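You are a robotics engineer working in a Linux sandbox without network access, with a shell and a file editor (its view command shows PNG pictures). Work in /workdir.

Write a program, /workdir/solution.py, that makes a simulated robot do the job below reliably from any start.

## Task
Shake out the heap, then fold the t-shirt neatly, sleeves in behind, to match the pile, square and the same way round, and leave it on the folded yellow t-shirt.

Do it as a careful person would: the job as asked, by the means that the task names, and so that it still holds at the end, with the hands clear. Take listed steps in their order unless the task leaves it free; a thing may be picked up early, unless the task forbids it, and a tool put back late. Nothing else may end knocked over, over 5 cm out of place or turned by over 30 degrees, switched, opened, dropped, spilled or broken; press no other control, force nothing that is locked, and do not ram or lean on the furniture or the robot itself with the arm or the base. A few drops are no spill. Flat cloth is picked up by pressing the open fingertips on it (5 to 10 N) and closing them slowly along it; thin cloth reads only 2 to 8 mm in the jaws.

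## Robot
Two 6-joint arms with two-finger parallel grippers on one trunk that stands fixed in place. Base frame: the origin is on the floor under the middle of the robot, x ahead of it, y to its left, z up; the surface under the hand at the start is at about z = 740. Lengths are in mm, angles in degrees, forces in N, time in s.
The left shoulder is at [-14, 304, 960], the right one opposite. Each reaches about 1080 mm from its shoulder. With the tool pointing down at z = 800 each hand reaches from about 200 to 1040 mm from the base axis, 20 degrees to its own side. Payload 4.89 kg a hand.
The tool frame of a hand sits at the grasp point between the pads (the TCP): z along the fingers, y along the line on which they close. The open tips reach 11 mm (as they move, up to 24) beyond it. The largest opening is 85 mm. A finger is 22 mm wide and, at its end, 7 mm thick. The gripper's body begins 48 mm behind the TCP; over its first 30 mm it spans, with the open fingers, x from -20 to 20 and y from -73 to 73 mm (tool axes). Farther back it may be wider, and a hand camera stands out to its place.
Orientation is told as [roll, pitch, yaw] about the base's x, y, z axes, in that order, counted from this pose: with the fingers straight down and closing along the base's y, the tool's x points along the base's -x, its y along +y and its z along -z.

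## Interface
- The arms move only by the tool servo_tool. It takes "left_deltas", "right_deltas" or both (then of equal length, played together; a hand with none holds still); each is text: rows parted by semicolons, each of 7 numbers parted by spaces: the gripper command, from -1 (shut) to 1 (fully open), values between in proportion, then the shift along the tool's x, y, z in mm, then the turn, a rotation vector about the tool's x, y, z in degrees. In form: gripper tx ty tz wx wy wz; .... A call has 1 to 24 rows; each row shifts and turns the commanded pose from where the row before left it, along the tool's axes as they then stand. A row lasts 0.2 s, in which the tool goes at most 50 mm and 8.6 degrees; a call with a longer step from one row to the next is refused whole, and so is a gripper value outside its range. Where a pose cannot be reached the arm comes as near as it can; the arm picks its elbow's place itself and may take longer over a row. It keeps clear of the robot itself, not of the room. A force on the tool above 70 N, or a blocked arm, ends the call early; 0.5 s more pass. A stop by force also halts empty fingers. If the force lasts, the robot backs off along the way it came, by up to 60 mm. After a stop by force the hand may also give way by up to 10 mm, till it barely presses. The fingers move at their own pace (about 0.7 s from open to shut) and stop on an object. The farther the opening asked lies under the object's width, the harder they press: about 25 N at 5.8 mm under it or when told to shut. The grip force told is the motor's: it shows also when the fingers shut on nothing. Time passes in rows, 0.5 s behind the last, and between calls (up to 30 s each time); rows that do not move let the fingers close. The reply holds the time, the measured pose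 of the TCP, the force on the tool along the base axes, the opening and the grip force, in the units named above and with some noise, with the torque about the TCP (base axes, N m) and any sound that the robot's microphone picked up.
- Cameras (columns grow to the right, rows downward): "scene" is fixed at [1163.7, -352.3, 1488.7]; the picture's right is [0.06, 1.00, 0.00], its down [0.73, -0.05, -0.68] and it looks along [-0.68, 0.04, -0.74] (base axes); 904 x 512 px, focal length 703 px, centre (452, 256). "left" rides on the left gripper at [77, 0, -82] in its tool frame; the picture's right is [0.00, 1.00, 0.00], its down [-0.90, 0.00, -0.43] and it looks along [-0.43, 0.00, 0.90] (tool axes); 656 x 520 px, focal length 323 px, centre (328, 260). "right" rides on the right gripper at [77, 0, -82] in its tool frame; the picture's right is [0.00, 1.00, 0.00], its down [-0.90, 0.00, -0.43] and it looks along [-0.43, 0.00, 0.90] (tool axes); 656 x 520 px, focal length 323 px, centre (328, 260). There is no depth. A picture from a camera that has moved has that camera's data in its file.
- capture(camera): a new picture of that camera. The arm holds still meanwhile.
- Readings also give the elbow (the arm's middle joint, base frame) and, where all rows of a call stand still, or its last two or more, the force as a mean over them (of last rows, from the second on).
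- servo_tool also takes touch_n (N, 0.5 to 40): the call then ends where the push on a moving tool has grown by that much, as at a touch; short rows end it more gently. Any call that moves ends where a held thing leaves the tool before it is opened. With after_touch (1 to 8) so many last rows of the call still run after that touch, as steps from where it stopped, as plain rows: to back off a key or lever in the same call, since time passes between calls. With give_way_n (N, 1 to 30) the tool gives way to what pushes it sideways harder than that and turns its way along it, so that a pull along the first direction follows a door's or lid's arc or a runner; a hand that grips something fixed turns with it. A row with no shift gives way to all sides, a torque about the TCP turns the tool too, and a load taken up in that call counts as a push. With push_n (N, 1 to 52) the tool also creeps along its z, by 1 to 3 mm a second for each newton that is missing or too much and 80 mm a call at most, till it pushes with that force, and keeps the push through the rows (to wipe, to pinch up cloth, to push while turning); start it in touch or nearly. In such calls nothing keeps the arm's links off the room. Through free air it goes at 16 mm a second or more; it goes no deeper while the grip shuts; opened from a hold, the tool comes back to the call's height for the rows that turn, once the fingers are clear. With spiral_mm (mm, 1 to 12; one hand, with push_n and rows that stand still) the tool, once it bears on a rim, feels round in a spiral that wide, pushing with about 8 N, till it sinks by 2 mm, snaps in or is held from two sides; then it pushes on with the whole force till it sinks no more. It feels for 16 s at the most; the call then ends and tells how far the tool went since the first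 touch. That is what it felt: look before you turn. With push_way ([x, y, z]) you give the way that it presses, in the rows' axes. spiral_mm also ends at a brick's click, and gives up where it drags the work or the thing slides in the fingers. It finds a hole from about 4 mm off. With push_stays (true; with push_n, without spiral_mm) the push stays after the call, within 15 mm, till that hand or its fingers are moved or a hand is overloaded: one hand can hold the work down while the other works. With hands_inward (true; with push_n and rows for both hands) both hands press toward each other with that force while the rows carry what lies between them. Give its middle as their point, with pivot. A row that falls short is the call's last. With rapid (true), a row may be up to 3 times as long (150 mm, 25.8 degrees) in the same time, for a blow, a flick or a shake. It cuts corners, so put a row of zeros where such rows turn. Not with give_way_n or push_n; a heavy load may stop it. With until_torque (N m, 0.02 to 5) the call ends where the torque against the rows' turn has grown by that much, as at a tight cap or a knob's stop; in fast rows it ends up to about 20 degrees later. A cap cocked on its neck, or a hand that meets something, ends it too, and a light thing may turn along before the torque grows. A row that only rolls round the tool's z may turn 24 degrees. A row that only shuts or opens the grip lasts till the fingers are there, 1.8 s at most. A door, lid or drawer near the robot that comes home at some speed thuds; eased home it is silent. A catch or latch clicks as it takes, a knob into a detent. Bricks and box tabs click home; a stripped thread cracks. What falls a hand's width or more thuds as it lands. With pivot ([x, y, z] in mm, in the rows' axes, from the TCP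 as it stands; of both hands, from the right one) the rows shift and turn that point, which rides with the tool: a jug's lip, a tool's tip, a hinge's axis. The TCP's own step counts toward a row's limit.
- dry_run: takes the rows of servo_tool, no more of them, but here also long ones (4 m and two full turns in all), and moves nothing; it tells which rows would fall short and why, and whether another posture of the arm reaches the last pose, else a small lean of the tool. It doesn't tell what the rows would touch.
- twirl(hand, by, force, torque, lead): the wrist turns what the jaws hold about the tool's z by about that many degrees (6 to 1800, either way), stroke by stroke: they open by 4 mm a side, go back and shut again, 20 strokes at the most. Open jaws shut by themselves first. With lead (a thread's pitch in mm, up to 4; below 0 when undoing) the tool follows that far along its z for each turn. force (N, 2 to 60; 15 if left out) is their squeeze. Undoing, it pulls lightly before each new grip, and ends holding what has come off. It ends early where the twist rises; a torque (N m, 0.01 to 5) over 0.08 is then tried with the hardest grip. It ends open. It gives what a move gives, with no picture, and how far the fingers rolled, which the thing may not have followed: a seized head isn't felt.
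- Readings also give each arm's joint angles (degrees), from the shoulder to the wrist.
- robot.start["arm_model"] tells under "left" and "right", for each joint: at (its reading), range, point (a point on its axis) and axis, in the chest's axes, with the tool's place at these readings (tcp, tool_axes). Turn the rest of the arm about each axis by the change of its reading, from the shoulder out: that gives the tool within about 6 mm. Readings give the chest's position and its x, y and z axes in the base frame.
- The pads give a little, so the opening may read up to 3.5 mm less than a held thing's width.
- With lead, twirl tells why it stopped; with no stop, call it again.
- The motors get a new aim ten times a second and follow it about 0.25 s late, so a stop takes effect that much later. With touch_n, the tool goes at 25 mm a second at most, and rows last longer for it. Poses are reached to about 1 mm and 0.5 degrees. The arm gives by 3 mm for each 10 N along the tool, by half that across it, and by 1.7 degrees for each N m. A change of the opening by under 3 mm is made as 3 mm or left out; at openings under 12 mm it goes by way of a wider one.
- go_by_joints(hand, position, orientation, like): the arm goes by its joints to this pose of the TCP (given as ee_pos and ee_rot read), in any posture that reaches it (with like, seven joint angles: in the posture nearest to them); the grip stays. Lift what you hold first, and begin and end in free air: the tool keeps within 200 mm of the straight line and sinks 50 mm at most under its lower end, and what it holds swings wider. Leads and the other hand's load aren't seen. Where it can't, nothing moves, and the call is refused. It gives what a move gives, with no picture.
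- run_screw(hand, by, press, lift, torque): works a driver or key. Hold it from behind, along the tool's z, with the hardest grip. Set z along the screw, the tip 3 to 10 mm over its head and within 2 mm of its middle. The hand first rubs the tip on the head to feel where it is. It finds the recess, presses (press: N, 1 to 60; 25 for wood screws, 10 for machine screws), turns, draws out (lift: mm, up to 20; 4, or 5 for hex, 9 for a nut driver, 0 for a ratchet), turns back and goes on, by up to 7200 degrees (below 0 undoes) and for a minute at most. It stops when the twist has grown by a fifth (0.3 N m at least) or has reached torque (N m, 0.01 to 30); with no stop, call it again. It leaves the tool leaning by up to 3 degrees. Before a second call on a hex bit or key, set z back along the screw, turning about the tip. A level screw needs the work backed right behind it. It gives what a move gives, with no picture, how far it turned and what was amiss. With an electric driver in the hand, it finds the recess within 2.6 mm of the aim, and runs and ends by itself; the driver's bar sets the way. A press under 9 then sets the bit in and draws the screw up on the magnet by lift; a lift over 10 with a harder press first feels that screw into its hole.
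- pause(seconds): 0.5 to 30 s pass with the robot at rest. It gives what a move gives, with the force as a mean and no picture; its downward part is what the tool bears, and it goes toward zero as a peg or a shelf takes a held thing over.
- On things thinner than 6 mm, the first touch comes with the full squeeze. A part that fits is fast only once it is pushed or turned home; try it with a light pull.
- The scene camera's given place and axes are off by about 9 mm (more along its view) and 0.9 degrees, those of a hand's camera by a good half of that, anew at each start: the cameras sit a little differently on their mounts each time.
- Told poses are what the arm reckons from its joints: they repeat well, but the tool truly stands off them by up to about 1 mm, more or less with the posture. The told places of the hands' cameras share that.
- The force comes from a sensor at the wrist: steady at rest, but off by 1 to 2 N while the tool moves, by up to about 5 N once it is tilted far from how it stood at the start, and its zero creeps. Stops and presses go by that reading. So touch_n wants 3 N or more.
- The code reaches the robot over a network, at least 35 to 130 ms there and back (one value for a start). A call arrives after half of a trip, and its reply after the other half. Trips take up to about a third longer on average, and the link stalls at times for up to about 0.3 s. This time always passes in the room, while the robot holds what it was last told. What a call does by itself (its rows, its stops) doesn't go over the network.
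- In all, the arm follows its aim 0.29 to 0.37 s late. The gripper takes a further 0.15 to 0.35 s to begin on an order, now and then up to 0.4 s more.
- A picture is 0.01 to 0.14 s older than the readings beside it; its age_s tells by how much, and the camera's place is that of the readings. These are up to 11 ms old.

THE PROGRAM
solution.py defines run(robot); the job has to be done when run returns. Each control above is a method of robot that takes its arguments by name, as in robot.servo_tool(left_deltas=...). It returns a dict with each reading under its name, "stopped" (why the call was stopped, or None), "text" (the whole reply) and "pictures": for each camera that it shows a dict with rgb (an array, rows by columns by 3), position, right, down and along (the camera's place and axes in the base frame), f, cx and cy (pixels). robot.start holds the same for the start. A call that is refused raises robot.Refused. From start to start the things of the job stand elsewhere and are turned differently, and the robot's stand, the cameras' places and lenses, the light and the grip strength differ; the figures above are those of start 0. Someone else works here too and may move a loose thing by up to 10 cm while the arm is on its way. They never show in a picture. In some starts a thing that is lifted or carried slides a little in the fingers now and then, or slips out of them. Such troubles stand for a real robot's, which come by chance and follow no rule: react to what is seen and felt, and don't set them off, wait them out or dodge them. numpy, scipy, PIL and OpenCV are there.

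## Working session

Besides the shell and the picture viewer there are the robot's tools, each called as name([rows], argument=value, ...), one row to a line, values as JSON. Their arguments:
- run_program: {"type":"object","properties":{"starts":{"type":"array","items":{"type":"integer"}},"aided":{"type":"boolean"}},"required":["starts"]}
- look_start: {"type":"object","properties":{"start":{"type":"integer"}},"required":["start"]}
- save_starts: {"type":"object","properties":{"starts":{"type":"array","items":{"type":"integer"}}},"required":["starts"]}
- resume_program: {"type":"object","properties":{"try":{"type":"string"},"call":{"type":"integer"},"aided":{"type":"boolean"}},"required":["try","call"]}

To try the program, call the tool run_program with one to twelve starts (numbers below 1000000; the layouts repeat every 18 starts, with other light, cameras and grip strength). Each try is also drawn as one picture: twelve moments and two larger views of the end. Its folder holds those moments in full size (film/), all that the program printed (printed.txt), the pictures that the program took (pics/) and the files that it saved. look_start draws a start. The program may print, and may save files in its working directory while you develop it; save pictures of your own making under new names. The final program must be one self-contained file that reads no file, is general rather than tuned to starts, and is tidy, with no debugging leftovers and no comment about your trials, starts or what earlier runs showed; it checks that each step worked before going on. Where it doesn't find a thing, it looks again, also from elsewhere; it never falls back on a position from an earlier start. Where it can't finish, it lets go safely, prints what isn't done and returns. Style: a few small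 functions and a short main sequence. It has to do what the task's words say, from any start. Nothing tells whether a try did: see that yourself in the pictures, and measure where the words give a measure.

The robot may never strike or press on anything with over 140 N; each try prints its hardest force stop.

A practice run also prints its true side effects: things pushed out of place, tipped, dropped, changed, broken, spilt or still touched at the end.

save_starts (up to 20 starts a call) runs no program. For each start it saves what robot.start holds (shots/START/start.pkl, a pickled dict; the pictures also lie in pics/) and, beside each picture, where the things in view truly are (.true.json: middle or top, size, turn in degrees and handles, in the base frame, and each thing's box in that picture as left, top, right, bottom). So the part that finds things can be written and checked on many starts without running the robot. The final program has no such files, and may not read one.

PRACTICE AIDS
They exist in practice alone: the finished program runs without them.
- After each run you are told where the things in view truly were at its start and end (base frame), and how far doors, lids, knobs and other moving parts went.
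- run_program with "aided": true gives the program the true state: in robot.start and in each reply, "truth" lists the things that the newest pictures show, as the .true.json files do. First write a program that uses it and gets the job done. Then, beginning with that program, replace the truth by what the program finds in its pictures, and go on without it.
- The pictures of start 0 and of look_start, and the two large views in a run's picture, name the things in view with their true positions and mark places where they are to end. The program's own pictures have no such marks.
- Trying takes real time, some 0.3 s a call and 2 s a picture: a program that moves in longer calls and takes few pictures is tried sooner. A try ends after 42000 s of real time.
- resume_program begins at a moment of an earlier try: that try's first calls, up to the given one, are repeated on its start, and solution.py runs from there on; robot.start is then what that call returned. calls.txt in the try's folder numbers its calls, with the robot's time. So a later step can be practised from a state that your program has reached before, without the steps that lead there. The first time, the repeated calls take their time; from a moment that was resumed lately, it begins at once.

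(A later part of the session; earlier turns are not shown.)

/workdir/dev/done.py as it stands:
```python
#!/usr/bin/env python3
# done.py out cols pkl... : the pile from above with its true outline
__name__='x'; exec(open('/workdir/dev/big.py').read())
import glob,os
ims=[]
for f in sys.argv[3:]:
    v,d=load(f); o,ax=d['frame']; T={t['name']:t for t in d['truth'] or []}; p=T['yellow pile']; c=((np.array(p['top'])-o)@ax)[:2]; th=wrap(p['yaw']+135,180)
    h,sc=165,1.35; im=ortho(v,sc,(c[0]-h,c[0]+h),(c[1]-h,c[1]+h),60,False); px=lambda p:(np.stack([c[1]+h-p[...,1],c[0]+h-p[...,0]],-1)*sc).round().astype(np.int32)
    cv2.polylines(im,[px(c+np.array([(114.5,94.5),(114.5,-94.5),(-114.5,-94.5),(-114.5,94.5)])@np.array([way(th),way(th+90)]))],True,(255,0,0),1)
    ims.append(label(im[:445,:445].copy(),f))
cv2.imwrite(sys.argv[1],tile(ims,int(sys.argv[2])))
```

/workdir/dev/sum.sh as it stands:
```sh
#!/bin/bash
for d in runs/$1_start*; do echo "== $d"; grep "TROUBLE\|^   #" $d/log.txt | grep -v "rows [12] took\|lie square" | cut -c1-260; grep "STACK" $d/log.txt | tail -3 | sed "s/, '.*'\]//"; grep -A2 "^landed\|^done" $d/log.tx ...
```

```bash
cd /workdir && cat src/a_core.py
```

```text
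"""Shake out the t-shirt, fold it like those on the pile and lay it on top of them."""
import cv2
import numpy as np
from scipy import ndimage
from scipy.optimize import least_squares
from scipy.spatial.transform import Rotation


class Trouble(Exception):
    """A step did not work."""


class Missed(Trouble):
    """A pinch came up empty; the cloth lies much as it did."""


# ---------------------------------------------------------------- geometry
UP = np.array([0.0, 0.0, 1.0])
DOWN = np.diag([-1.0, 1.0, -1.0])


def unit(v):
    v = np.asarray(v, float)
    return v / max(np.linalg.norm(v), 1e-9)


def heading(v):
    return float(np.degrees(np.arctan2(v[1], v[0])))


def way(angle):
    return np.array([np.cos(np.radians(angle)), np.sin(np.radians(angle))])


def wrap(angle, period=360.0):
    return (angle + period / 2) % period - period / 2


def at(xy, z):
    return np.array([xy[0], xy[1], z], float)


def turn_z(angle):
    return Rotation.from_euler("z", angle, degrees=True).as_matrix()


def swing(tilt, toward):
    """The turn that swings what points down toward this heading."""
    return Rotation.from_rotvec(tilt * at(way(toward - 90), 0), degrees=True).as_matrix()


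def tool(yaw, tilt=0.0, toward=None):
    """Fingers down and turned by yaw, then their tips swung by tilt toward a heading."""
    return swing(tilt, yaw if toward is None else toward) @ turn_z(yaw) @ DOWN


def yaw_of(rotation):
    return wrap(heading(rotation[:, 1]) - 90)


def spin_between(start, end):
    """The turn from one rotation of the tool to another, the way round that the wrist can go."""
    spin = Rotation.from_matrix(start.T @ end).as_rotvec(degrees=True)
    change = yaw_of(end) - yaw_of(start)
    return spin - 360 * unit(spin) if abs(change) > 120 and change * (start @ spin)[2] < 0 else spin


def extent(points, axis, band, step=10.0):
    """The usual least and greatest coordinate of an outline along one axis, over a band of the other."""
    cuts = [points[abs(points[:, 1 - axis] - c) <= step / 2, axis] for c in np.arange(band[0], band[1] + 1, step)]
    ends = [(cut.min(), cut.max()) for cut in cuts if len(cut)]
    return np.median(ends, axis=0) if ends else np.zeros(2)


# ---------------------------------------------------------------- the robot
HANDS = ("left", "right")
OPEN, SHUT = 85.0, 0.0
ARM_BASE = {"left": (60.0, 420.0, 0.0), "right": (60.0, -420.0, 0.0)}
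ARM_SPAN = {"left": 798.0, "right": 750.0}
WRIST_SIDE = {"left": 127.0, "right": -127.0}
WRIST_OUT, WRIST_DROP = 100.0, 242.0
SURFACE = 740.0


def tip_reach(opening):
    """How far the fingertips stand beyond the TCP at this opening."""
    return 57.15 * np.sqrt(1 - ((opening / 2 - 5.1) / 57.15) ** 2) - 32.6


def as_text(rows):
    return "; ".join(" ".join("%.3f" % x for x in row) for row in rows)


class View:
    """A picture with its camera's pose."""

    def __init__(self, rgb, origin, axes, f, centre):
        self.rgb, self.origin, self.axes, self.f, self.centre = rgb, origin, axes, f, centre

    def project(self, points):
        local = (np.asarray(points, float) - self.origin) @ self.axes
        return self.centre + self.f * local[..., :2] / np.maximum(local[..., 2:], 1.0)

    def sample(self, image, grid, z, outside=0.0):
        """The values that an image of this view has on a grid of places at height z."""
        pixels = self.project(np.dstack([grid, np.full(grid.shape[:2], z)])).astype(np.float32)
        return cv2.remap(image.astype(np.float32), pixels[..., 0], pixels[..., 1], cv2.INTER_LINEAR, borderValue=outside)


class Arms:
    """The robot in the table's frame: x from its near edge inward, y to the left, z up from its top."""

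    def __init__(self, robot):
        self.robot, self.state = robot, dict(robot.start)
        self.origin, self.axes = SURFACE * UP, np.eye(3)
        self.opening = {h: OPEN for h in HANDS}
        self.lens_shift = np.zeros(3)  # the right camera's offset from its given place, in its own axes
        self.wide = True               # whether the left wrist keeps wide of the right shoulder

    def local(self, point):
        return (np.asarray(point, float) - self.origin) @ self.axes

    def pos(self, hand):
        return self.local(self.state[hand + "_ee_pos"])

    def rot(self, hand):
        return self.axes.T @ Rotation.from_euler("xyz", self.state[hand + "_ee_rot"], degrees=True).as_matrix() @ DOWN

    def yaw(self, hand):
        return yaw_of(self.rot(hand))

    def width(self, hand):
        return float(self.state[hand + "_grip_width"])

    def base(self, hand):
        return self.local(np.add(self.robot.start["chest position"], ARM_BASE[hand]))

    def look(self):
        picture = self.robot.capture(camera="right")["pictures"]["right"]
        axes = self.axes.T @ np.array([picture["right"], picture["down"], picture["along"]], float).T
        return View(picture["rgb"], self.local(picture["position"]) + axes @ self.lens_shift, axes,
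                    picture["f"], np.array([picture["cx"], picture["cy"]]) - 0.5)

    def rows(self, stops, step):
        """The rows of straight legs. A stop maps a hand to (position, rotation, opening), where None keeps what was;
        it may also give its own "step" in mm a row, or its least number of "rows"."""
        hands = [h for h in HANDS if any(h in stop for stop in stops)]
        now = {h: (self.pos(h), self.rot(h), self.opening[h]) for h in hands}
        rows = {h: [] for h in hands}
        for stop in stops:
            goal = {h: [old if new is None else new for new, old in zip((*stop.get(h, ()), None, None, None), now[h])]
                    for h in hands}
            shift = {h: goal[h][0] - now[h][0] for h in hands}
            spin = {h: spin_between(now[h][1], goal[h][1]) for h in hands}
            pace = stop.get("step", step)
            need = max(max(np.linalg.norm(shift[h]) / pace, np.linalg.norm(spin[h]) / max(8.0, pace / 6.0)) for h in hands)
            count = max(stop.get("rows", 1), int(np.ceil(need)))
            for h in hands:
                command = np.clip(2 * goal[h][2] / OPEN - 1, -1, 1)
                for k in range(count):
                    axes = now[h][1] @ Rotation.from_rotvec(spin[h] * k / count, degrees=True).as_matrix()
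                    rows[h].append((command, *(shift[h] @ axes / count), *(spin[h] / count)))
            now = goal
        return {h: np.array(rows[h]) for h in hands}

    def go(self, *stops, step=45.0, **options):
        """Play the legs; tells why the robot stopped early, if it did."""
        rows = self.rows(stops, step)
        every = np.vstack(list(rows.values()))
        if np.linalg.norm(every[:, 1:4], axis=1).max() > 49.9 or np.linalg.norm(every[:, 4:], axis=1).max() > 8.5:
            options["rapid"] = True
        for first in range(0, len(every) // len(rows), 24):
            part = {h: r[first:first + 24] for h, r in rows.items()}
            try:
                self.state.update(self.robot.servo_tool(**{h + "_deltas": as_text(r) for h, r in part.items()}, **options))
            except self.robot.Refused as refusal:
                return str(refusal)
            self.opening.update({h: (r[-1, 0] + 1) * OPEN / 2 for h, r in part.items()})
            if self.state["stopped"]:
                return self.state["stopped"]
            if "out of reach" in self.state["text"]:
                return "a pose was out of reach"
        return None

    def must(self, *stops, **options):
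        reason = self.go(*stops, **options)
        if reason:
            raise Trouble(reason)

    def can(self, *stops):
        """Would the arms get through these legs?"""
        rows = self.rows([{h: stop[h] for h in HANDS if h in stop} for stop in stops], 140.0)
        return "fall short" not in self.robot.dry_run(**{h + "_deltas": as_text(r[:24]) for h, r in rows.items()})["text"]

    def reaches(self, hand, point, rotation):
        """Is this pose within the arm's length?"""
        wrist = point - WRIST_DROP * rotation[:, 2] - self.base(hand)
        aside = np.arcsin(np.clip(WRIST_SIDE[hand] / np.linalg.norm(wrist[:2]), -1, 1))
        ahead = way(heading(wrist) + np.degrees(aside))
        link = WRIST_OUT * unit([-rotation[2, 2], rotation[:2, 2] @ ahead])
        return np.hypot(wrist[:2] @ ahead - link[0], wrist[2] - link[1]) <= ARM_SPAN[hand]

    def toward(self, hand, point):
        """The heading in which the fingers lean."""
        outward = heading(np.asarray(point)[:2] - self.base(hand)[:2])
        return outward - (np.interp(point[1], (-150, 0, 150), (30, 24, 0)) if hand == "left" and self.wide else 0)

    def lean(self, hand, point, yaw=None):
        """The least tilt of the fingers with which the arm reaches this point."""
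        toward = self.toward(hand, point)
        radius = np.linalg.norm(point[:2] - self.base(hand)[:2])
        least = np.interp(point[1], (-30, 100), (42, 24)) if hand == "left" else np.interp(radius, (200, 290), (-20, 0))
        most = np.interp(point[2], (20, 400), (54, 80))
        return next((tilt for tilt in np.arange(least, most, 2.0)
                     if self.reaches(hand, point, tool(toward if yaw is None else yaw, tilt, toward))), most)

    def pose(self, hand, point, yaw=None):
        toward = self.toward(hand, point)
        return point, tool(toward if yaw is None else yaw, self.lean(hand, point, yaw), toward)


# ---------------------------------------------------------------- seeing, on a map of the table
CELL = 2.0
MAP_CORNER = np.array([-80.0, -340.0])
MAP_POINTS = MAP_CORNER + CELL * np.stack(np.meshgrid(np.arange(385), np.arange(520), indexing="ij"), -1)


def to_cells(points):
    return (np.asarray(points, float) - MAP_CORNER) / CELL


def from_cells(cells):
    return np.asarray(cells, float) * CELL + MAP_CORNER


def values_at(field, points):
    return ndimage.map_coordinates(field, to_cells(points).T, order=1, mode="nearest")


def colour_maps(view, z=4.0):
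    """Map masks, at height z, of the yellow cloth, its teal print and the green board; the table counts as white."""
    image = cv2.GaussianBlur(view.rgb.astype(np.float32), (0, 0), 0.7) + 1
    light = image.min(-1)
    r, g, b = np.moveaxis(image / image[light >= np.percentile(light, 70)].mean(0), -1, 0)
    yellow = (b < 0.68 * g) & (g > 0.62 * r) & (g < 0.97 * r) & (r > 0.15)
    teal = (r < 0.79 * g) & (b > 0.70 * g) & (g > 0.25)
    green = (r < 0.92 * g) & (b > 0.80 * g) & (b < 1.03 * g) & (g > 0.22) & (g < 0.65)
    yellow, teal, green = (view.sample(mask, MAP_POINTS, z) > 0.5 for mask in (yellow, teal, green))
    cloth = ndimage.binary_closing(yellow | teal & ndimage.binary_closing(yellow, iterations=8), iterations=2)
    cloth = ndimage.binary_fill_holes(ndimage.binary_opening(cloth, iterations=2))
    return cloth, cloth & teal, ndimage.binary_opening(green & ~cloth, iterations=2)


def fill(polygon):
    mask = np.zeros(MAP_POINTS.shape[:2], np.uint8)
    cv2.fillPoly(mask, [np.round(to_cells(polygon)[:, ::-1]).astype(np.int32)], 1)
    return mask > 0


def area(mask):
    return mask.sum() * CELL ** 2


def middle_of(mask):
    return MAP_POINTS[mask].mean(0)


def distance_from(mask):
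    return CELL * ndimage.distance_transform_edt(~mask)


def blobs(mask, least_area):
    """The connected parts of a map mask, largest first."""
    labels = ndimage.label(mask)[0]
    sizes = np.bincount(labels.ravel())[1:] * CELL ** 2
    return [labels == k + 1 for k in np.argsort(-sizes) if sizes[k] >= least_area]


def outline(mask):
    contour = max(cv2.findContours(mask.astype(np.uint8), cv2.RETR_EXTERNAL, cv2.CHAIN_APPROX_NONE)[0], key=len)
    return from_cells(contour[:, 0, ::-1])


class Stack:
    """Folded cloth from above, as a rectangle: u runs across it and v toward the collar, from its centre."""

    def __init__(self, mask, printed, collar):
        self.mask, self.printed, edge = mask, printed & mask, outline(mask)
        angle = heading(collar) + wrap(cv2.minAreaRect(edge.astype(np.float32))[2] - heading(collar), 90)
        for _ in range(2):
            self.ahead, self.axes = way(angle), np.array([way(angle - 90), way(angle)])
            own = (edge - middle_of(mask)) @ self.axes.T
            span = np.ptp(own[:, 1]) / 4
            near, far = (extent(own, 0, (v - 20, v + 20)).mean() for v in (-span, span))
            angle -= heading((2 * span, far - near))
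        limits = np.array([extent(own, 0, (-80, 70)), (extent(own, 1, (-60, 60))[0], own[:, 1].max())])
        self.centre, self.size = middle_of(mask) + limits.mean(1) @ self.axes, np.ptp(limits, axis=1)
        self.edge = self.own(edge)

    def place(self, points):
        return self.centre + np.asarray(points) @ self.axes

    def own(self, points):
        return (points - self.centre) @ self.axes.T

    def sticks_out(self):
        return (abs(self.edge) - self.size / 2).max()
```

```bash
cd /workdir && cat src/e_fold.py; cat dev/v1.py
```

```text
# ---------------------------------------------------------------- folding
SIDE_ROLL, END_ROLL = 5.0, 34.0  # what the rounding of the folds takes
HEM_TAPER = 8.0  # the hem half is folded narrower, so that it stays shut and hidden


def see_again(a, pile, flat):
    """A close look at the shirt, with the flat cut kept on its neckline."""
    now = see_shirt(a, pile, flat.place(CUT_MIDDLE), 430)
    flat.follow(now)
    return now


def fold_over(a, edge, goal, bite):
    """Turn a flap over, so that this point of its edge comes to lie at the goal, and stroke its edge flat."""
    ahead, opening = unit(goal - edge), bite + 10
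    spot = edge + ahead * (bite - opening / 2)
    if spot[0] < 14:
        spot, bite = spot + ahead * (14 - spot[0]), bite + 14 - spot[0]
    pinch(a, {"right": (spot, grip(a, "right", spot, heading(ahead) + 90))}, opening)
    yaw, end = a.yaw("right"), goal - ahead * (bite + 8)
    reach, legs = np.linalg.norm(end - spot) / 2, []
    for share, rise in ((0.12, 0.5), (0.35, 1.0), (0.65, 1.0), (0.9, 0.4), (1.0, 0.0)):
        tips, rotation = a.pose("right", at(spot + (end - spot) * share, 19 + 0.55 * reach * rise), yaw)
        rotation = swing(-15 * share, heading(ahead)) @ rotation
        legs.append({"right": (tips - tip_reach(SHUT) * rotation[:, 2], rotation)})
    a.must(*legs, step=25 if reach < 80 else 35)
    a.go({"right": (None, None, 22.0)})
    a.go({"right": (a.pos("right") + at(ahead * 30, 0),), "step": 15}, {"right": (a.pos("right") + at(ahead * 42, 60),)})


def flap_edge(shape, side, part):
    """How far out, and how far up, a part of one side is taken."""
    out, v = side * shape[:, 0], shape[:, 1]
    low = v[out > 0.4 * out.max()].min()
    band, spare = {"sleeve": (v > 200, 25), "hem": (abs(v - low - HEM_AT) < 15, 5), "middle": (abs(v - 195) < 10, 5),
                   "corner": (v < low + 90, 4), "underarm": ((v > 200) & (out > out.max() - 24), 10)}[part]
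    score = out - {"corner": 0.4, "underarm": 0.6}.get(part, 0) * v
    level = np.median(v[band & (score > score[band].max() - spare)])
    return out[abs(v - level) < 4].max(), level


def fold_flap(a, pile, flat, side, part, further, upward, deeper):
    """Turn a part of one side over, to where it belongs by the shirt's shape when flat."""
    out, v = flap_edge(flat.own(see_again(a, pile, flat).edge), side, part)
    flat_out, flat_v = flap_edge(flat.shape, side, part)
    line = pile.size[0] / 2 - SIDE_ROLL - np.interp(flat_v, (30, 280), (HEM_TAPER, 0))
    if out - line > 15:
        edge, goal = flat.place([(side * out, v), (side * (2 * line - flat_out - further), flat_v + upward)])
        fold_over(a, edge, goal, 28 + deeper)


HEM_AT, PARTS = 30, [("hem", 0, 20), ("sleeve", 12, 15)]
SIDES = (-1, 1)
APART, BITE, JAWS = 100, 14, 45


def see_folded(a, pile, collar, height):
    shirt = see_shirt(a, pile, (175, 0), height)
    return Stack(shirt.mask, shirt.printed, collar)


def slide_nearer(a, pile, deeper):
    """Draw the strip sideways by its near edge; tells whether the left hand now reaches all along it."""
    strip = see_folded(a, pile, (0, 1), 430)
    spots = {h: strip.place((extent(strip.edge, 0, (v - 5, v + 5))[0] + 12 + deeper, v)) for h, v in zip(HANDS, (115, -125))}
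    if max(spot[0] for spot in spots.values()) < 110:
        return True
    goals = {h: (spot[0] - strip.place((0, strip.own(spot)[1]))[0] + 160, spot[1]) for h, spot in spots.items()}
    if not a.reaches("left", *a.pose("left", at(spots["left"], 18))):
        spots, goals = {"right": spots["left"]}, {"right": (140, spots["left"][1])}
    pinch(a, {h: (spot, grip(a, h, spot, heading(strip.ahead))) for h, spot in spots.items()}, 40)
    a.must({h: carry_at(a, h, goal, 6, a.yaw(h)) for h, goal in goals.items()}, step=15)
    release(a, *spots, opening=40)
    return len(spots) == 2


def fold_in_half(a, pile, deeper):
    """Both hands take the shoulders, draw the strip after them and lay its collar half on its hem half."""
    strip = see_folded(a, pile, (0, 1), 430)
    sides = extent(strip.edge, 0, strip.size[1] / 2 - np.array([60, 40])) + (20, -16)
    spots = [(u, extent(strip.edge, 1, (u - 2, u + 2), 4)[1] - 14 - deeper) for u in sides]
    crease = strip.size[1] / 2 - pile.size[1] - END_ROLL
    spots, goals = strip.place(spots), strip.place([(u, 2 * crease - v) for u, v in spots])
    draw = max(70, -65 - goals[0][1])
    tops, goals = spots + (draw - 58) * strip.ahead, goals + draw * strip.ahead
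    line = heading(strip.ahead) - 90
    pinch(a, {"left": (spots[0], grip(a, "left", spots[0], line)), "right": (spots[1], tool(line, -10))}, 40)
    rotation = a.rot("right")

    def stop(places, z):
        return {"left": carry_at(a, "left", places[0], z), "right": tips_at(places[1], z, rotation)}
    a.must(stop(spots, 20), stop(spots + (tops - spots) * 0.25, 100), stop(tops, 130), step=25)
    check_hold(a, *HANDS)
    a.must(*[stop(tops + (goals - tops) * share, 20 + 145 * rise)
             for share, rise in ((0.25, 1.0), (0.5, 1.0), (0.8, 0.45), (0.96, 0.08), (1.0, 0.0))], step=30)
    release(a, *HANDS, opening=30)


def fold(a, pile, shirt):
    """Sides and sleeves onto the back, then in half."""
    a.wide, flat = False, see_shirt(a, pile, shirt.place(CUT_MIDDLE), 430)
    for side in SIDES:
        for part in PARTS:
            until_gripped(fold_flap, a, pile, flat, side, *part)
    if not any(until_gripped(slide_nearer, a, pile) for _ in range(3)):
        raise Trouble("the left hand does not reach the t-shirt")
    until_gripped(fold_in_half, a, pile)


# ---------------------------------------------------------------- onto the pile
# The left hand does not reach the pile's far end, so the collar is swung there. Per row: how far the hands are
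# from their farthest place, their height over the pile, and the lean of the left one.
SWING = [(-80, 272, 73), (-160, 277, 70), (-84, 308, 73), (0, 266, 76), (0, 218, 73), (-3, 86, 66), (-40, 54, 62)]


class Crease:
    """Both hands at the two ends of the folded shirt's crease."""

    def __init__(self, a, packet, bite):
        sides = extent(packet.edge, 0, np.array([20, 40]) - packet.size[1] / 2).mean() + np.array([-0.5, 0.5]) * APART
        spots = [(u, extent(packet.edge, 1, (u - 5, u + 5))[0] + bite) for u in sides]
        left, right = sorted(packet.place(spots), key=lambda p: p[0])
        self.a, self.middle, self.line, self.span = a, (left + right) / 2, heading(right - left), np.linalg.norm(right - left) + 5
        self.spots = left, right

    def take(self):
        """The left hand pinches as upright as it can, and then leans out of the right one's way."""
        a, (left, right) = self.a, self.spots
        a.must({"right": tips_at(right + 110 * way(self.line), 120, tool(self.line)), "step": FAST})
        lean = next((t for t in range(14, 50, 3) if a.reaches("left", *tips_at(left + (8, 0), 0, tool(self.line, t)))
                     and a.can({"left": tips_at(left, 0, tool(self.line, t))})), 50)
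        pinch(a, {"left": (left, tool(self.line, lean))}, JAWS, 8)
        a.must({"left": tips_at(left, 9, tool(self.line, 46))})
        try:
            pinch(a, {"right": (right, tool(self.line))}, JAWS, 8)
        except Missed:
            release(a, "left")
            raise

    def ends(self, middle, line):
        return [middle + side * self.span / 2 * way(line) for side in (-1, 1)]

    def stop(self, middle, z, line, lean, **more):
        a, (left, right) = self.a, self.ends(middle, line)
        toward = a.toward("left", left) + np.clip(line - 70, 0, 15) * (line > 45) + 10 * (line <= 45)
        rotation = tool(line, max(lean, a.lean("left", at(left, z + 10), line)), toward)
        return {"left": tips_at(left, z, rotation), "right": carry_at(a, "right", right, z, line), **more}

    def resting(self, middle, z, line, ahead, lean, **more):
        """A stop with the fingers leaning toward the collar, and along the crease as nearly as they took it."""
        for hand, spot, forward, taken in zip(HANDS, self.ends(middle, line), (60, lean), (15, 0)):
            poses = [tips_at(spot, z, swing(forward, ahead) @ tool(line, taken + change))
                     for change in sorted(range(-50, 51, 5), key=abs)]
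            more[hand] = next((pose for pose in poses if self.a.reaches(hand, *pose)), poses[0])
        return more


def see_packet(a, pile):
    packet = see_folded(a, pile, (0, -1), 330)
    if (abs(packet.size - pile.size) > SIZE_SLACK).any() or packet.sticks_out() > SIZE_SLACK or area(packet.printed) < 300:
        raise Trouble("the fold does not match the pile")
    return packet


SIZE_SLACK = 45


def put_on_pile(a, pile, deeper):
    """Hang the folded shirt from its crease, swing its collar over the pile and draw it back until it lies square."""
    packet = see_packet(a, pile)
    hold, ahead = Crease(a, packet, BITE + deeper / 2), heading(pile.ahead)
    line, last = ahead + 90, 25 - pile.size[1] / 2

    def over(along, z, lean):
        return hold.stop(pile.place((-4, along)), pile.top + z, line, lean)
    far = next((s for s in range(40, -60, -4) if all(a.reaches("left", *over(s + 6, *row[1:])["left"]) for row in SWING[3:6])), None)
    if far is None:
        raise Trouble("the left hand does not reach the pile")
    hold.take()
    a.must(*[hold.stop(hold.middle + shift * packet.ahead, z, hold.line, lean, step=step)
             for shift, z, lean, step in ((0, 25, 46, 12), (30, 110, 46, 25), (65, 272, 50, 30))],
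           hold.stop((hold.middle + pile.centre) / 2 - (40, 0), pile.top + 262, (hold.line + line) / 2, 68),
           over(far, 262, 76), {"rows": 2}, step=35)
    check_hold(a, *HANDS)
    a.go(*[over(far + along, z, lean) for along, z, lean in SWING], step=149)
    ends = [[hold.resting(pile.place((-4, last)), pile.top + z, line, ahead, lean, step=20) for z in (28, 23)] for lean in (20, 10, 0)]
    a.go(*next((end for end in ends if a.can(*end)), ends[-1]))
    a.go({h: (None, None, 24.0) for h in HANDS})
    a.go(*[{h: (a.pos(h) + at(-back * pile.ahead, rise),) for h in HANDS} for back, rise in ((38, 6), (55, 70))], step=25)


def lies_neatly(a, pile):
    """Is the pile no wider or longer than before, with the print where it belongs?"""
    now = see_pile(a, [pile.centre], pile.top + 12)
    return bool((now.size - pile.size < 18).all() and now.sticks_out() < 13 and area(now.printed) > 0.6 * area(pile.printed)
                and (abs(now.own(middle_of(now.printed)) - pile.own(middle_of(pile.printed))) < (20, 30)).all())


def fetch_from_pile(a, pile):
    """Take the shirt off the pile, if it lies there."""
    spot = pile.place((0, 50))
    level = feel(a, spot, pile.top + 50, pile.top - 20)
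    if level > pile.top + 3:
        shake_out(a, (spot, grip(a, "right", spot, heading(pile.ahead))), level)


# ---------------------------------------------------------------- the job
ATTEMPTS, LAST_BEGINNING = 3, 900.0


def attempt(a, pile):
    fold(a, pile, spread(a, pile))
    pile = see_pile(a, [pile.centre, *SEARCH], pile.top)
    until_gripped(put_on_pile, a, pile)
    if not lies_neatly(a, pile):
        raise Trouble("the t-shirt does not lie square on the pile")


def keep_trying(a, pile):
    """A fold that did not come out neat is shaken out and begun anew."""
    for number in range(1, ATTEMPTS + 1):
        try:
            return attempt(a, pile)
        except Trouble:
            let_go(a)
            if number == ATTEMPTS or a.state["clock"] > LAST_BEGINNING:
                raise
        fetch_from_pile(a, pile)


def run(robot):
    a = Arms(robot)
    try:
        find_table(a)
        keep_trying(a, find_pile(a))
    except Trouble as trouble:
        let_go(a)
        print("The t-shirt is not neatly folded on the pile:", trouble)
def put_one(a, pile, deeper):
    packet = see_packet(a, pile); hold = Crease(a, packet, BITE + deeper / 2); line = heading(pile.ahead) + 90; last = 25 - pile.size[1] / 2
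    pinch(a, {'right': (hold.middle, tool(hold.line))}, JAWS, 8)
    st = lambda xy, z, line, **k: {'right': carry_at(a, 'right', xy, z, line), **k}
    over = lambda s, z, **k: st(pile.place((-2, s)), pile.top + z, line, **k)
    a.must(*[st(hold.middle + s * packet.ahead, z, hold.line, step=step) for s, z, step in ((0, 25, 12), (30, 110, 25), (65, 272, 30))], over(150, 250), {'rows': 2}, step=36); peek(a, 'above')
    a.go(over(150, 232), over(118, 200), over(10, 98), over(-60, 38), over(last, 22, step=15), step=45); peek(a, 'landed')
    a.go({'right': (None, None, 26.0)}); a.go({'right': (a.pos('right') + at(-25 * pile.ahead, 14),)}, {'right': (a.pos('right') + at(-50 * pile.ahead, 70),)}, step=25)
def setup(robot):
    global ATTEMPTS, HEM_AT, PARTS, APART, BITE, JAWS, SIZE_SLACK, SIDES, put_on_pile, SIDE_ROLL
    ATTEMPTS, SIZE_SLACK, n = 1, 60, lane(robot) - 6
    HEM_AT, PARTS = [(90, [("hem", 0, 5), ("sleeve", 5, 10)]), (90, [("hem", 0, 5), ("underarm", 5, 5)])][n % 2]
    SIDES = [(-1, 1), (1, -1)][n // 2 % 2]
    k = [0, 1, 2, 0, 1, 0, 0, 1, 0, 2, 1, 2][n]; APART, BITE, JAWS = [66, 96, 100][k], 13, 45
    if k == 2: put_on_pile = put_one; SIDE_ROLL = 12
    log('VARIANT', PARTS[1][0], SIDES[0], ['66', '96', 'one'][k])
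```

run_program(starts=[6,7,8,9,10,11,12,13,14,15,16,17], aided=true)

```text
start 6: the program ran to its end; ended at 296 s after 164 calls; force stops 0; side effects: none; picture: runs/023_start6/film.png
truly, at the start (base frame, mm): yellow pile top [870.0, -299.0, 791.0], turned -159.0 degrees; yellow printed t-shirt middle [572.0, -533.0, 770.0], its own corners (two of the hem, then the upper outer ends) [[627.0, -577.0, 742.0], [584.0, -543.0, 741.0], [618.0, -435.0, 741.0], [561.0, -629.0, 741.0]], the middle of its top edge [529.0, -453.0, 744.0], 20% lying open
truly, at the end (base frame, mm): yellow pile top [870.0, -299.0, 791.0], turned -159.0 degrees; yellow printed t-shirt middle [859.0, -278.0, 810.0], its own corners (two of the hem, then the upper outer ends) [[915.0, -332.0, 792.0], [869.0, -330.0, 801.0], [861.0, -336.0, 800.0], [914.0, -251.0, 810.0]], the middle of its top edge [917.0, -379.0, 792.0], 27% lying open; folded yellow t-shirt middle [864.0, -296.0, 780.0], turned -158.0 degrees; folded yellow t-shirt middle [874.0, -300.0, 759.0], turned -160.0 degrees; stock board middle [870.0, -299.0, 744.0], turned -159.0 degrees

start 7: the program ran to its end; ended at 297 s after 145 calls; force stops 0; side effects: none; picture: runs/023_start7/film.png
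truly, at the start (base frame, mm): yellow pile top [842.0, -306.0, 791.0], turned -152.0 degrees; yellow printed t-shirt middle [572.0, -533.0, 770.0], its own corners (two of the hem, then the upper outer ends) [[627.0, -577.0, 742.0], [584.0, -543.0, 741.0], [618.0, -436.0, 741.0], [561.0, -629.0, 741.0]], the middle of its top edge [529.0, -453.0, 744.0], 20% lying open
truly, at the end (base frame, mm): yellow pile top [842.0, -306.0, 791.0], turned -152.0 degrees; yellow printed t-shirt middle [657.0, -641.0, 747.0], its own corners (two of the hem, then the upper outer ends) [[571.0, -701.0, 746.0], [765.0, -868.0, 753.0], [500.0, -797.0, 744.0], [648.0, -396.0, 753.0]], the middle of its top edge [524.0, -537.0, 744.0], 60% lying open; folded yellow t-shirt middle [835.0, -303.0, 780.0], turned -151.0 degrees
EXC Late()

start 8: the program ran to its end; ended at 456 s after 238 calls; force stops 0; side effects: none; picture: runs/023_start8/film.png
truly, at the start (base frame, mm): yellow pile top [824.0, -273.0, 791.0], turned -143.0 degrees; yellow printed t-shirt middle [572.0, -533.0, 770.0], its own corners (two of the hem, then the upper outer ends) [[627.0, -577.0, 742.0], [584.0, -543.0, 741.0], [618.0, -435.0, 741.0], [561.0, -629.0, 741.0]], the middle of its top edge [529.0, -453.0, 744.0], 20% lying open
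truly, at the end (base frame, mm): yellow pile top [824.0, -273.0, 791.0], turned -142.0 degrees; yellow printed t-shirt middle [816.0, -269.0, 809.0], its own corners (two of the hem, then the upper outer ends) [[857.0, -324.0, 802.0], [828.0, -339.0, 822.0], [768.0, -259.0, 800.0], [848.0, -311.0, 810.0]], the middle of its top edge [891.0, -353.0, 797.0], 25% lying open; folded yellow t-shirt middle [817.0, -271.0, 780.0], turned -141.0 degrees; folded yellow t-shirt middle [822.0, -281.0, 759.0], turned -144.0 degrees; stock board middle [824.0, -273.0, 744.0], turned -143.0 degrees

start 9: the program ran to its end; ended at 260 s after 144 calls; force stops 0; side effects: none; picture: runs/023_start9/film.png
truly, at the start (base frame, mm): yellow pile top [835.0, -258.0, 791.0], turned -141.0 degrees; yellow printed t-shirt middle [572.0, -533.0, 770.0], its own corners (two of the hem, then the upper outer ends) [[627.0, -577.0, 742.0], [584.0, -543.0, 741.0], [618.0, -435.0, 741.0], [561.0, -629.0, 741.0]], the middle of its top edge [529.0, -453.0, 744.0], 20% lying open
truly, at the end (base frame, mm): yellow pile top [835.0, -258.0, 791.0], turned -141.0 degrees; yellow printed t-shirt middle [696.0, -401.0, 761.0], its own corners (two of the hem, then the upper outer ends) [[533.0, -517.0, 757.0], [541.0, -405.0, 742.0], [726.0, -362.0, 764.0], [765.0, -345.0, 805.0]], the middle of its top edge [820.0, -291.0, 792.0], 41% lying open; folded yellow t-shirt middle [828.0, -257.0, 780.0], turned -139.0 degrees; folded yellow t-shirt middle [834.0, -265.0, 759.0], turned -142.0 degrees; stock board middle [835.0, -258.0, 744.0], turned -141.0 degrees
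The t-shirt is not neatly folded on the pile: the cloth slipped out of a hand

start 10: the program ran to its end; ended at 451 s after 240 calls; force stops 0; side effects: none; picture: runs/023_start10/film.png
truly, at the start (base frame, mm): yellow pile top [836.0, -278.0, 791.0], turned -122.0 degrees; yellow printed t-shirt middle [572.0, -533.0, 770.0], its own corners (two of the hem, then the upper outer ends) [[627.0, -577.0, 742.0], [584.0, -543.0, 741.0], [618.0, -435.0, 741.0], [561.0, -629.0, 741.0]], the middle of its top edge [529.0, -453.0, 744.0], 20% lying open
truly, at the end (base frame, mm): yellow pile top [836.0, -278.0, 791.0], turned -122.0 degrees; yellow printed t-shirt middle [819.0, -271.0, 806.0], its own corners (two of the hem, then the upper outer ends) [[876.0, -277.0, 810.0], [818.0, -355.0, 800.0], [850.0, -317.0, 793.0], [905.0, -237.0, 794.0]], the middle of its top edge [922.0, -332.0, 792.0], 32% lying open; folded yellow t-shirt middle [830.0, -279.0, 780.0], turned -121.0 degrees; folded yellow t-shirt middle [845.0, -277.0, 759.0], turned -123.0 degrees; stock board middle [836.0, -278.0, 744.0], turned -122.0 degrees
The t-shirt is not neatly folded on the pile: the t-shirt does not lie square on the pile

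start 11: the program ran to its end; ended at 295 s after 149 calls; force stops 0; side effects: none; picture: runs/023_start11/film.png
truly, at the start (base frame, mm): yellow pile top [856.0, -297.0, 791.0], turned -130.0 degrees; yellow printed t-shirt middle [602.0, -528.0, 770.0], its own corners (two of the hem, then the upper outer ends) [[546.0, -483.0, 742.0], [590.0, -518.0, 741.0], [556.0, -625.0, 741.0], [613.0, -432.0, 741.0]], the middle of its top edge [644.0, -608.0, 744.0], 20% lying open
truly, at the end (base frame, mm): yellow pile top [856.0, -297.0, 791.0], turned -130.0 degrees; yellow printed t-shirt middle [570.0, -609.0, 753.0], its own corners (two of the hem, then the upper outer ends) [[647.0, -636.0, 762.0], [633.0, -346.0, 759.0], [604.0, -677.0, 771.0], [439.0, -796.0, 746.0]], the middle of its top edge [620.0, -763.0, 752.0], 42% lying open
EXC Late()

start 12: the program ran to its end; ended at 378 s after 204 calls; force stops 0; side effects: none; picture: runs/023_start12/film.png
truly, at the start (base frame, mm): yellow pile top [880.0, -293.0, 791.0], turned -148.0 degrees; yellow printed t-shirt middle [572.0, -533.0, 770.0], its own corners (two of the hem, then the upper outer ends) [[627.0, -577.0, 742.0], [584.0, -543.0, 741.0], [618.0, -435.0, 741.0], [561.0, -629.0, 741.0]], the middle of its top edge [529.0, -453.0, 744.0], 20% lying open
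truly, at the end (base frame, mm): yellow pile top [880.0, -294.0, 791.0], turned -148.0 degrees; yellow printed t-shirt middle [861.0, -256.0, 808.0], its own corners (two of the hem, then the upper outer ends) [[885.0, -297.0, 814.0], [825.0, -325.0, 806.0], [869.0, -301.0, 804.0], [935.0, -241.0, 798.0]], the middle of its top edge [938.0, -346.0, 792.0], 28% lying open; folded yellow t-shirt middle [873.0, -292.0, 780.0], turned -147.0 degrees; folded yellow t-shirt middle [879.0, -300.0, 759.0], turned -150.0 degrees; stock board middle [880.0, -294.0, 744.0], turned -148.0 degrees
The t-shirt is not neatly folded on the pile: the t-shirt does not lie square on the pile

start 13: the program ran to its end; ended at 316 s after 164 calls; force stops 0; side effects: none; picture: runs/023_start13/film.png
truly, at the start (base frame, mm): yellow pile top [831.0, -266.0, 791.0], turned -145.0 degrees; yellow printed t-shirt middle [602.0, -528.0, 770.0], its own corners (two of the hem, then the upper outer ends) [[547.0, -483.0, 742.0], [590.0, -518.0, 741.0], [556.0, -625.0, 741.0], [613.0, -432.0, 741.0]], the middle of its top edge [644.0, -608.0, 744.0], 20% lying open; folded yellow t-shirt middle [824.0, -265.0, 780.0], turned -144.0 degrees
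truly, at the end (base frame, mm): yellow pile top [831.0, -266.0, 791.0], turned -145.0 degrees; yellow printed t-shirt middle [809.0, -262.0, 805.0], its own corners (two of the hem, then the upper outer ends) [[947.0, -320.0, 778.0], [837.0, -399.0, 802.0], [844.0, -266.0, 796.0], [839.0, -212.0, 806.0]], the middle of its top edge [859.0, -313.0, 798.0], 30% lying open; folded yellow t-shirt middle [824.0, -265.0, 780.0], turned -144.0 degrees; folded yellow t-shirt middle [829.0, -274.0, 759.0], turned -147.0 degrees; stock board middle [831.0, -266.0, 744.0], turned -145.0 degrees
The t-shirt is not neatly folded on the pile: the t-shirt does not lie square on the pile

start 14: the program ran to its end; ended at 295 s after 164 calls; force stops 0; side effects: none; picture: runs/023_start14/film.png
truly, at the start (base frame, mm): yellow pile top [857.0, -277.0, 791.0], turned -152.0 degrees; yellow printed t-shirt middle [572.0, -533.0, 770.0], its own corners (two of the hem, then the upper outer ends) [[627.0, -577.0, 742.0], [584.0, -543.0, 741.0], [618.0, -435.0, 741.0], [561.0, -629.0, 741.0]], the middle of its top edge [529.0, -453.0, 744.0], 20% lying open
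truly, at the end (base frame, mm): yellow pile top [858.0, -278.0, 791.0], turned -152.0 degrees; yellow printed t-shirt middle [849.0, -259.0, 808.0], its own corners (two of the hem, then the upper outer ends) [[922.0, -235.0, 804.0], [781.0, -327.0, 803.0], [804.0, -284.0, 799.0], [899.0, -249.0, 816.0]], the middle of its top edge [915.0, -354.0, 792.0], 29% lying open; folded yellow t-shirt middle [851.0, -275.0, 780.0], turned -151.0 degrees; folded yellow t-shirt middle [859.0, -282.0, 759.0], turned -154.0 degrees; stock board middle [858.0, -278.0, 744.0], turned -152.0 degrees
The t-shirt is not neatly folded on the pile: the t-shirt does not lie square on the pile

start 15: the program ran to its end; ended at 377 s after 196 calls; force stops 0; side effects: none; picture: runs/023_start15/film.png
truly, at the start (base frame, mm): yellow pile top [855.0, -288.0, 791.0], turned -115.0 degrees; yellow printed t-shirt middle [572.0, -533.0, 770.0], its own corners (two of the hem, then the upper outer ends) [[627.0, -577.0, 742.0], [584.0, -543.0, 741.0], [618.0, -436.0, 741.0], [561.0, -629.0, 741.0]], the middle of its top edge [529.0, -453.0, 744.0], 20% lying open
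truly, at the end (base frame, mm): yellow pile top [855.0, -288.0, 791.0], turned -115.0 degrees; yellow printed t-shirt middle [854.0, -288.0, 810.0], its own corners (two of the hem, then the upper outer ends) [[929.0, -326.0, 805.0], [887.0, -355.0, 803.0], [901.0, -269.0, 825.0], [933.0, -268.0, 791.0]], the middle of its top edge [931.0, -341.0, 800.0], 26% lying open; folded yellow t-shirt middle [848.0, -290.0, 780.0], turned -114.0 degrees; folded yellow t-shirt middle [860.0, -290.0, 759.0], turned -117.0 degrees; stock board middle [855.0, -288.0, 744.0], turned -115.0 degrees

start 16: the program ran to its end; ended at 307 s after 172 calls; force stops 0; side effects: none; picture: runs/023_start16/film.png
truly, at the start (base frame, mm): yellow pile top [799.0, -282.0, 791.0], turned -149.0 degrees; yellow printed t-shirt middle [572.0, -533.0, 770.0], its own corners (two of the hem, then the upper outer ends) [[627.0, -577.0, 742.0], [584.0, -543.0, 741.0], [618.0, -435.0, 741.0], [561.0, -629.0, 741.0]], the middle of its top edge [529.0, -453.0, 744.0], 20% lying open; folded yellow t-shirt middle [793.0, -280.0, 780.0], turned -148.0 degrees; folded yellow t-shirt middle [799.0, -288.0, 759.0], turned -151.0 degrees; stock board middle [799.0, -282.0, 744.0], turned -149.0 degrees
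truly, at the end (base frame, mm): yellow pile top [799.0, -282.0, 791.0], turned -149.0 degrees; yellow printed t-shirt middle [788.0, -273.0, 803.0], its own corners (two of the hem, then the upper outer ends) [[850.0, -353.0, 812.0], [801.0, -374.0, 801.0], [695.0, -317.0, 803.0], [833.0, -301.0, 802.0]], the middle of its top edge [848.0, -358.0, 815.0], 30% lying open; folded yellow t-shirt middle [793.0, -280.0, 780.0], turned -148.0 degrees; folded yellow t-shirt middle [799.0, -288.0, 759.0], turned -151.0 degrees; stock board middle [800.0, -282.0, 744.0], turned -149.0 degrees
The t-shirt is not neatly folded on the pile: the t-shirt does not lie square on the pile

start 17: the program ran to its end; ended at 484 s after 250 calls; force stops 0; side effects: none; picture: runs/023_start17/film.png
truly, at the start (base frame, mm): yellow pile top [871.0, -308.0, 791.0], turned -146.0 degrees; yellow printed t-shirt middle [572.0, -533.0, 770.0], its own corners (two of the hem, then the upper outer ends) [[627.0, -577.0, 742.0], [584.0, -543.0, 741.0], [618.0, -435.0, 741.0], [561.0, -629.0, 741.0]], the middle of its top edge [529.0, -453.0, 744.0], 20% lying open
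truly, at the end (base frame, mm): yellow printed t-shirt middle [888.0, -318.0, 807.0], its own corners (two of the hem, then the upper outer ends) [[883.0, -366.0, 792.0], [899.0, -399.0, 800.0], [898.0, -363.0, 816.0], [998.0, -334.0, 764.0]], the middle of its top edge [941.0, -394.0, 786.0], 26% lying open; folded yellow t-shirt middle [864.0, -307.0, 780.0], turned -145.0 degrees; folded yellow t-shirt middle [869.0, -315.0, 759.0], turned -148.0 degrees; stock board middle [871.0, -308.0, 744.0], turned -146.0 degrees
The t-shirt is not neatly folded on the pile: the t-shirt does not lie square on the pile
```

```bash
cd /workdir && dev/sum.sh 023; python3 dev/done.py dev/v.png 5 runs/023_start{6,8,10,12,13,14,15,16,17}/k*lies-neatly.pkl
```

```text
== runs/023_start10
STACK ['see_pile' [200.5 391.4] 14.2 [185.7 226.6] out 2 print 992.0 [ -0.4 -47.9] W [-88  90] [-92  91] [-94  93] [-93  93] [-95  93]
STACK ['see_folded' [160.9   5.2] -91.9 [202.2 242.6] out 10 print 1672.0 [ -5.6 -42.2] W [-105  100] [-102  101] [-101  107] [-98  96] [-100  102]
STACK ['see_pile' [206.8 391. ] 12.4 [228.5 240.2] out 7 print 1632.0 [ -2.8 -42.1] W [-106  100] [-112  109] [-114  116] [-117  120] [-117  103]
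      ONPILE hem [[33, 22, 19], [26, -75, 9]] slv [[33, -26, 2], [37, 71, 3]] neck [102, 0, 1] corners [[-108, 92, 23], [-110, -92, 22], [70, -116, -1], [91, 111, -12]] thick 49.0
above          #227 t=436.0 | l [208. 345. 316.] F[-2.5 -1.1 -1. ] w5.1 | r [203. 445. 333.] F[-0.2 -0.2  0.1] w6.4
put            #231 t=440.5 | l [108. 313.  87.] F[-1.8 -0.4 -0.3] w5.1 | r [ 94. 420.  95.] F[0.9 0.5 0.5] w6.4
== runs/023_start11
TROUBLE Trouble the left hand does not reach the t-shirt ['take_two', 'lay_by_corners', 'spread', 'attempt']
STACK ['see_pile' [222.7 400.1] 6.1 [182.1 222.9] out 2 print 868.0 [ -0.3 -44.9] W [-87  88] [-91  90] [-92  91] [-91  92] [-93  92]
STACK ['see_pile' [222.6 400.1] 6.2 [181.8 223.4] out 3 print 820.0 [ -0.5 -45.8] W [-88  87] [-90  90] [-92  91] [-91  93] [-93  91]
== runs/023_start12
STACK ['see_pile' [236.3 416.5] -12.0 [182.7 223.5] out 2 print 1032.0 [ -0.3 -48.6] W [-86  88] [-90  89] [-92  91] [-91  93] [-93  91]
STACK ['see_folded' [157.5   8.6] -87.4 [191.  246.2] out 3 print 1684.0 [ -1.7 -42.1] W [-98  98] [-97  94] [-95  94] [-89  95] [-85  74]
STACK ['see_pile' [223.5 425.5] -13.2 [201.7 243.6] out 8 print 1700.0 [ -4.1 -51.9] W [-96  95] [-100  102] [-101   99] [-105  105] [-97 106]
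      ONPILE hem [[5, 3, 23], [-3, -63, 15]] slv [[0, -13, 13], [-16, 75, 7]] neck [75, 22, 1] corners [[-119, -88, 15], [67, -97, 9], [62, 104, 4], [-142, 82, 14]] thick 48.0
above          #191 t=363.3 | l [211. 380. 318.] F[-0.4  2.8 -1.5] w4.7 | r [245. 448. 330.] F[-0.9 -1.6 -0.7] w6.2
put            #195 t=367.6 | l [123. 401.  83.] F[-2.4  3.3 -0.9] w4.7 | r [152. 474.  93.] F[ 1.6 -2.3  2.1] w6.2
== runs/023_start13
STACK ['see_pile' [181.7 395.7] -8.9 [177.9 217.1] out 2 print 940.0 [ -0.6 -46.9] W [-84  86] [-87  88] [-89  89] [-89  91] [-90  89]
STACK ['see_folded' [104.3  24.5] -91.8 [163.3 223.8] out 22 print 368.0 [ -5.8 -62.6] W [-98  61] [-90  86] [-82  82] [-80  72] [-82  65]
STACK ['see_pile' [187.9 383. ] -11.0 [196.4 234.7] out 5 print 820.0 [  3.3 -80.2] W [-101   88] [-95  94] [-98  98] [-99  99] [-103   96]
      ONPILE hem [[111, 64, -13], [112, -71, 11]] slv [[7, 11, 5], [-40, 38, 15]] neck [55, -4, 7] corners [[-102, -100, 9], [106, -115, -8], [119, 76, -4], [-100, 77, 16]] thick 42.0
above          #151 t=300.2 | l [191. 335. 319.] F[-2.5  0.8  0.5] w5.6 | r [226. 441. 335.] F[-0.4 -1.3 -0.9] w6.8
put            #155 t=305.2 | l [ 71. 356.  87.] F[-1.4  0.1  1.1] w5.2 | r [100. 467.  95.] F[ 0.1 -0.4  0.2] w6.8
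== runs/023_start14
STACK ['see_pile' [214.  408.7] -16.4 [187.7 229.3] out 2 print 1176.0 [ -0.8 -50.7] W [-88  90] [-92  91] [-94  94] [-94  95] [-95  94]
STACK ['see_folded' [167.    9.9] -91.4 [200.9 242.1] out 7 print 1740.0 [ -1.5 -45.4] W [-107  107] [-103  103] [-100  101] [-93  97] [-92  85]
STACK ['see_pile' [218.4 412. ] -18.9 [217.3 240. ] out 6 print 1792.0 [ -7.7 -49. ] W [-109  107] [-109  106] [-109  109] [-114  110] [-96 104]
      ONPILE hem [[-8, 77, 13], [7, -91, 12]] slv [[-20, -50, 8], [-6, 50, 25]] neck [94, 15, 1] corners [[-102, -100, 11], [79, -99, 8], [80, 95, -9], [-108, 98, 22]] thick 42.0
above          #151 t=281.2 | l [220. 365. 317.] F[-5.   0.3 -3.1] w4.5 | r [260. 429. 333.] F[-0.3 -3.1  0.2] w3.8
put            #155 t=285.9 | l [ 98. 403.  82.] F[-5.9 -0.2 -2.5] w4.5 | r [132. 473.  92.] F[ 1.3 -2.4  1.4] w3.5
== runs/023_start15
STACK ['see_pile' [222.5 392.6] 21.0 [185.1 226. ] out 2 print 872.0 [ -0.6 -45.8] W [-87  89] [-91  91] [-93  93] [-93  94] [-94  92]
STACK ['see_folded' [159.    9.4] -95.4 [194.  230.9] out 8 print 1656.0 [ -7.2 -58.5] W [-96  99] [-97  94] [-98  95] [-98  98] [-105   77]
STACK ['see_pile' [225.2 400.8] 25.5 [199.1 234.4] out 10 print 1192.0 [  1.4 -62.7] W [-82  87] [-86  91] [-98  99] [-105  107] [-102  106]
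      ONPILE hem [[81, -3, 16], [56, -47, 14]] slv [[31, 36, 36], [62, 51, 0]] neck [90, -15, 11] corners [[-69, 65, 14], [-89, -86, 14], [79, -97, 11], [89, 105, 0]] thick 48.0
      ONPILE hem [[83, -3, 14], [57, -47, 12]] slv [[34, 37, 34], [62, 51, 0]] neck [91, -16, 9] corners [[-79, 56, 12], [-89, -88, 16], [82, -98, 7], [90, 105, -6]] thick 47.0
above          #185 t=361.2 | l [-130.  200.  260.] F[ 1.1  0.4 -0.5] w85.2 | r [355. 437. 321.] F[ 1.1  0.4 -1.5] w3.6
== runs/023_start16
STACK ['see_pile' [175.1 359. ] -12.9 [181.5 221.5] out 2 print 868.0 [ -0.6 -45.9] W [-85  87] [-90  89] [-92  91] [-91  92] [-92  91]
STACK ['see_folded' [158.9   8.9] -85.3 [195.5 229.3] out 5 print 1276.0 [ -6.5 -64.6] W [-101   99] [-98 102] [-98  97] [-92  95] [-100   85]
STACK ['see_pile' [179.1 355.2] -17.5 [221.5 227.4] out 10 print 920.0 [ -7.5 -65.4] W [-101  101] [-109  106] [-113  112] [-112  112] [-97 111]
      ONPILE hem [[137, 7, -14], [125, -50, -3]] slv [[20, -101, 20], [90, 17, 10]] neck [137, -1, -20] corners [[-24, -88, 54], [135, -99, -3], [124, 88, -25], [-19, 89, 61]] thick 75.0
      ONPILE hem [[87, 7, 21], [80, -46, 10]] slv [[-24, -107, 12], [34, 19, 11]] neck [90, 3, 24] corners [[-101, -98, 11], [83, -102, 7], [93, 77, 4], [-115, 91, 10]] thick 41.0
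above          #159 t=291.6 | l [180. 303. 320.] F[-1.1  1.6 -1.6] w6.7 | r [226. 401. 333.] F[-0.2 -0.9 -0.7] w6.7
put            #163 t=297.5 | l [ 60. 331.  86.] F[-1.1  0.6 -1.6] w6.7 | r [ 94. 434.  97.] F[ 1.3 -0.9 -0.1] w6.4
== runs/023_start17
TROUBLE Missed the fingers closed on nothing ['pinch', 'fold_in_half', 'until_gripped', 'fold']
STACK ['see_pile' [242.  395.6] -10.4 [181.9 222.6] out 2 print 972.0 [ -0.5 -47.1] W [-85  88] [-89  89] [-91  91] [-91  93] [-93  91]
STACK ['see_folded' [162.1   3.2] -98.7 [191.5 238.4] out 9 print 1552.0 [  2.7 -41.5] W [-101  100] [-99 100] [-93  94] [-83  89] [-73  69]
STACK ['see_pile' [257.7 398.9] -3.4 [192.3 243.6] out 12 print 984.0 [  9.1 -63.9] W [-86  81] [-88  89] [-95  96] [-107   99] [-102  100]
      ONPILE hem [[55, -22, 1], [91, -28, 9]] slv [[61, -8, 25], [93, 91, -27]] neck [110, 10, -5] corners [[-98, -29, 21], [102, -86, 11], [108, 115, -22], [-77, 57, 11]] thick 52.0
above          #239 t=469.2 | l [-129.  200.  260.] F[ 1.  -0.1 -0.3] w85.1 | r [383. 363. 322.] F[-0.4  0.5  1.9] w3.2
== runs/023_start6
STACK ['see_pile' [236.7 397. ] -23.2 [179.8 220.6] out 2 print 1024.0 [ -0.4 -48.8] W [-85  86] [-89  88] [-91  90] [-91  91] [-92  90]
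STACK ['see_folded' [161.   10.2] -88.6 [170.9 231.8] out 7 print 1832.0 [ -7.4 -43.2] W [-90  91] [-87  90] [-85  85] [-80  83] [-82  67]
STACK ['see_pile' [233.2 399.3] -22.1 [189.1 230.8] out 6 print 1768.0 [-12.2 -41.4] W [-91  83] [-91  89] [-95  94] [-99  96] [-98  97]
      ONPILE hem [[47, 30, 1], [29, -12, 10]] slv [[31, -22, 9], [-29, 58, 19]] neck [92, 15, 1] corners [[-111, -86, 7], [96, -80, 13], [80, 97, -4], [-121, 78, 24]] thick 44.0
above          #151 t=278.8 | l [215. 360. 321.] F[0.8 2.2 1.6] w6.0 | r [265. 420. 335.] F[ 0.1 -0.1  0.5] w6.5
put            #155 t=283.9 | l [124. 405.  86.] F[-0.7  1.1  0. ] w6.0 | r [167. 470.  96.] F[ 2.4 -0.3  1.9] w6.5
== runs/023_start7
STACK ['see_pile' [218.  381.4] -16.4 [180.9 220.9] out 2 print 1080.0 [ -0.6 -49.3] W [-85  87] [-89  89] [-91  91] [-91  92] [-93  90]
STACK ['see_pile' [217.2 381.7] -16.2 [181.9 222.9] out 2 print 1088.0 [ -0.7 -48.7] W [-86  87] [-89  89] [-92  91] [-91  92] [-93  91]
== runs/023_start8
STACK ['see_pile' [181.5 390.1] -6.0 [179.5 220.7] out 3 print 1004.0 [ -0.3 -46.9] W [-86  87] [-89  88] [-90  90] [-90  91] [-92  90]
STACK ['see_folded' [162.9   7.9] -103.4 [168.8 223.8] out 4 print 1324.0 [ -1.2 -51. ] W [-88  88] [-87  84] [-84  85] [-81  83] [-83  73]
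STACK ['see_pile' [186.3 386.4] -7.4 [184.  227.1] out 5 print 1496.0 [ -2.  -49.2] W [-85  83] [-88  86] [-92  93] [-95  93] [-95  89]
      ONPILE hem [[60, -5, 10], [50, -39, 34]] slv [[-46, -36, 8], [43, -5, 20]] neck [99, 0, 4] corners [[-100, -74, 26], [78, -93, 22], [103, 72, 17], [-106, 69, 3]] thick 45.0
      ONPILE hem [[61, -5, 11], [54, -37, 31]] slv [[-46, -36, 9], [45, -4, 19]] neck [104, 4, 6] corners [[-99, -78, 24], [82, -91, 15], [104, 76, 15], [-106, 70, 1]] thick 43.0
above          #227 t=442.5 | l [-130.  200.  260.] F[1.1 0.6 0. ] w85.1 | r [326. 372. 322.] F[-0.4 -0.6 -0.7] w4.4
== runs/023_start9
TROUBLE Trouble the cloth slipped out of a hand ['check_hold', 'fold_in_half', 'until_gripped', 'fold']
STACK ['see_pile' [180.2 406.3] -4.1 [180.9 221.2] out 3 print 932.0 [ -0.6 -46.7] W [-87  87] [-89  88] [-92  90] [-91  92] [-92  90]
STACK ['see_folded' [231.3  -7.1] 85.2 [163.  424.9] out 15 print 0.0  W [-89  66] [-82  72] [-82  83] [-89  78] [-87  66]
STACK ['see_folded' [156.4  -3.7] 89.5 [162.9 428. ] out 8 print 0.0  W [-83  68] [-80  72] [-81  82] [-87  78] [-86  64]
```

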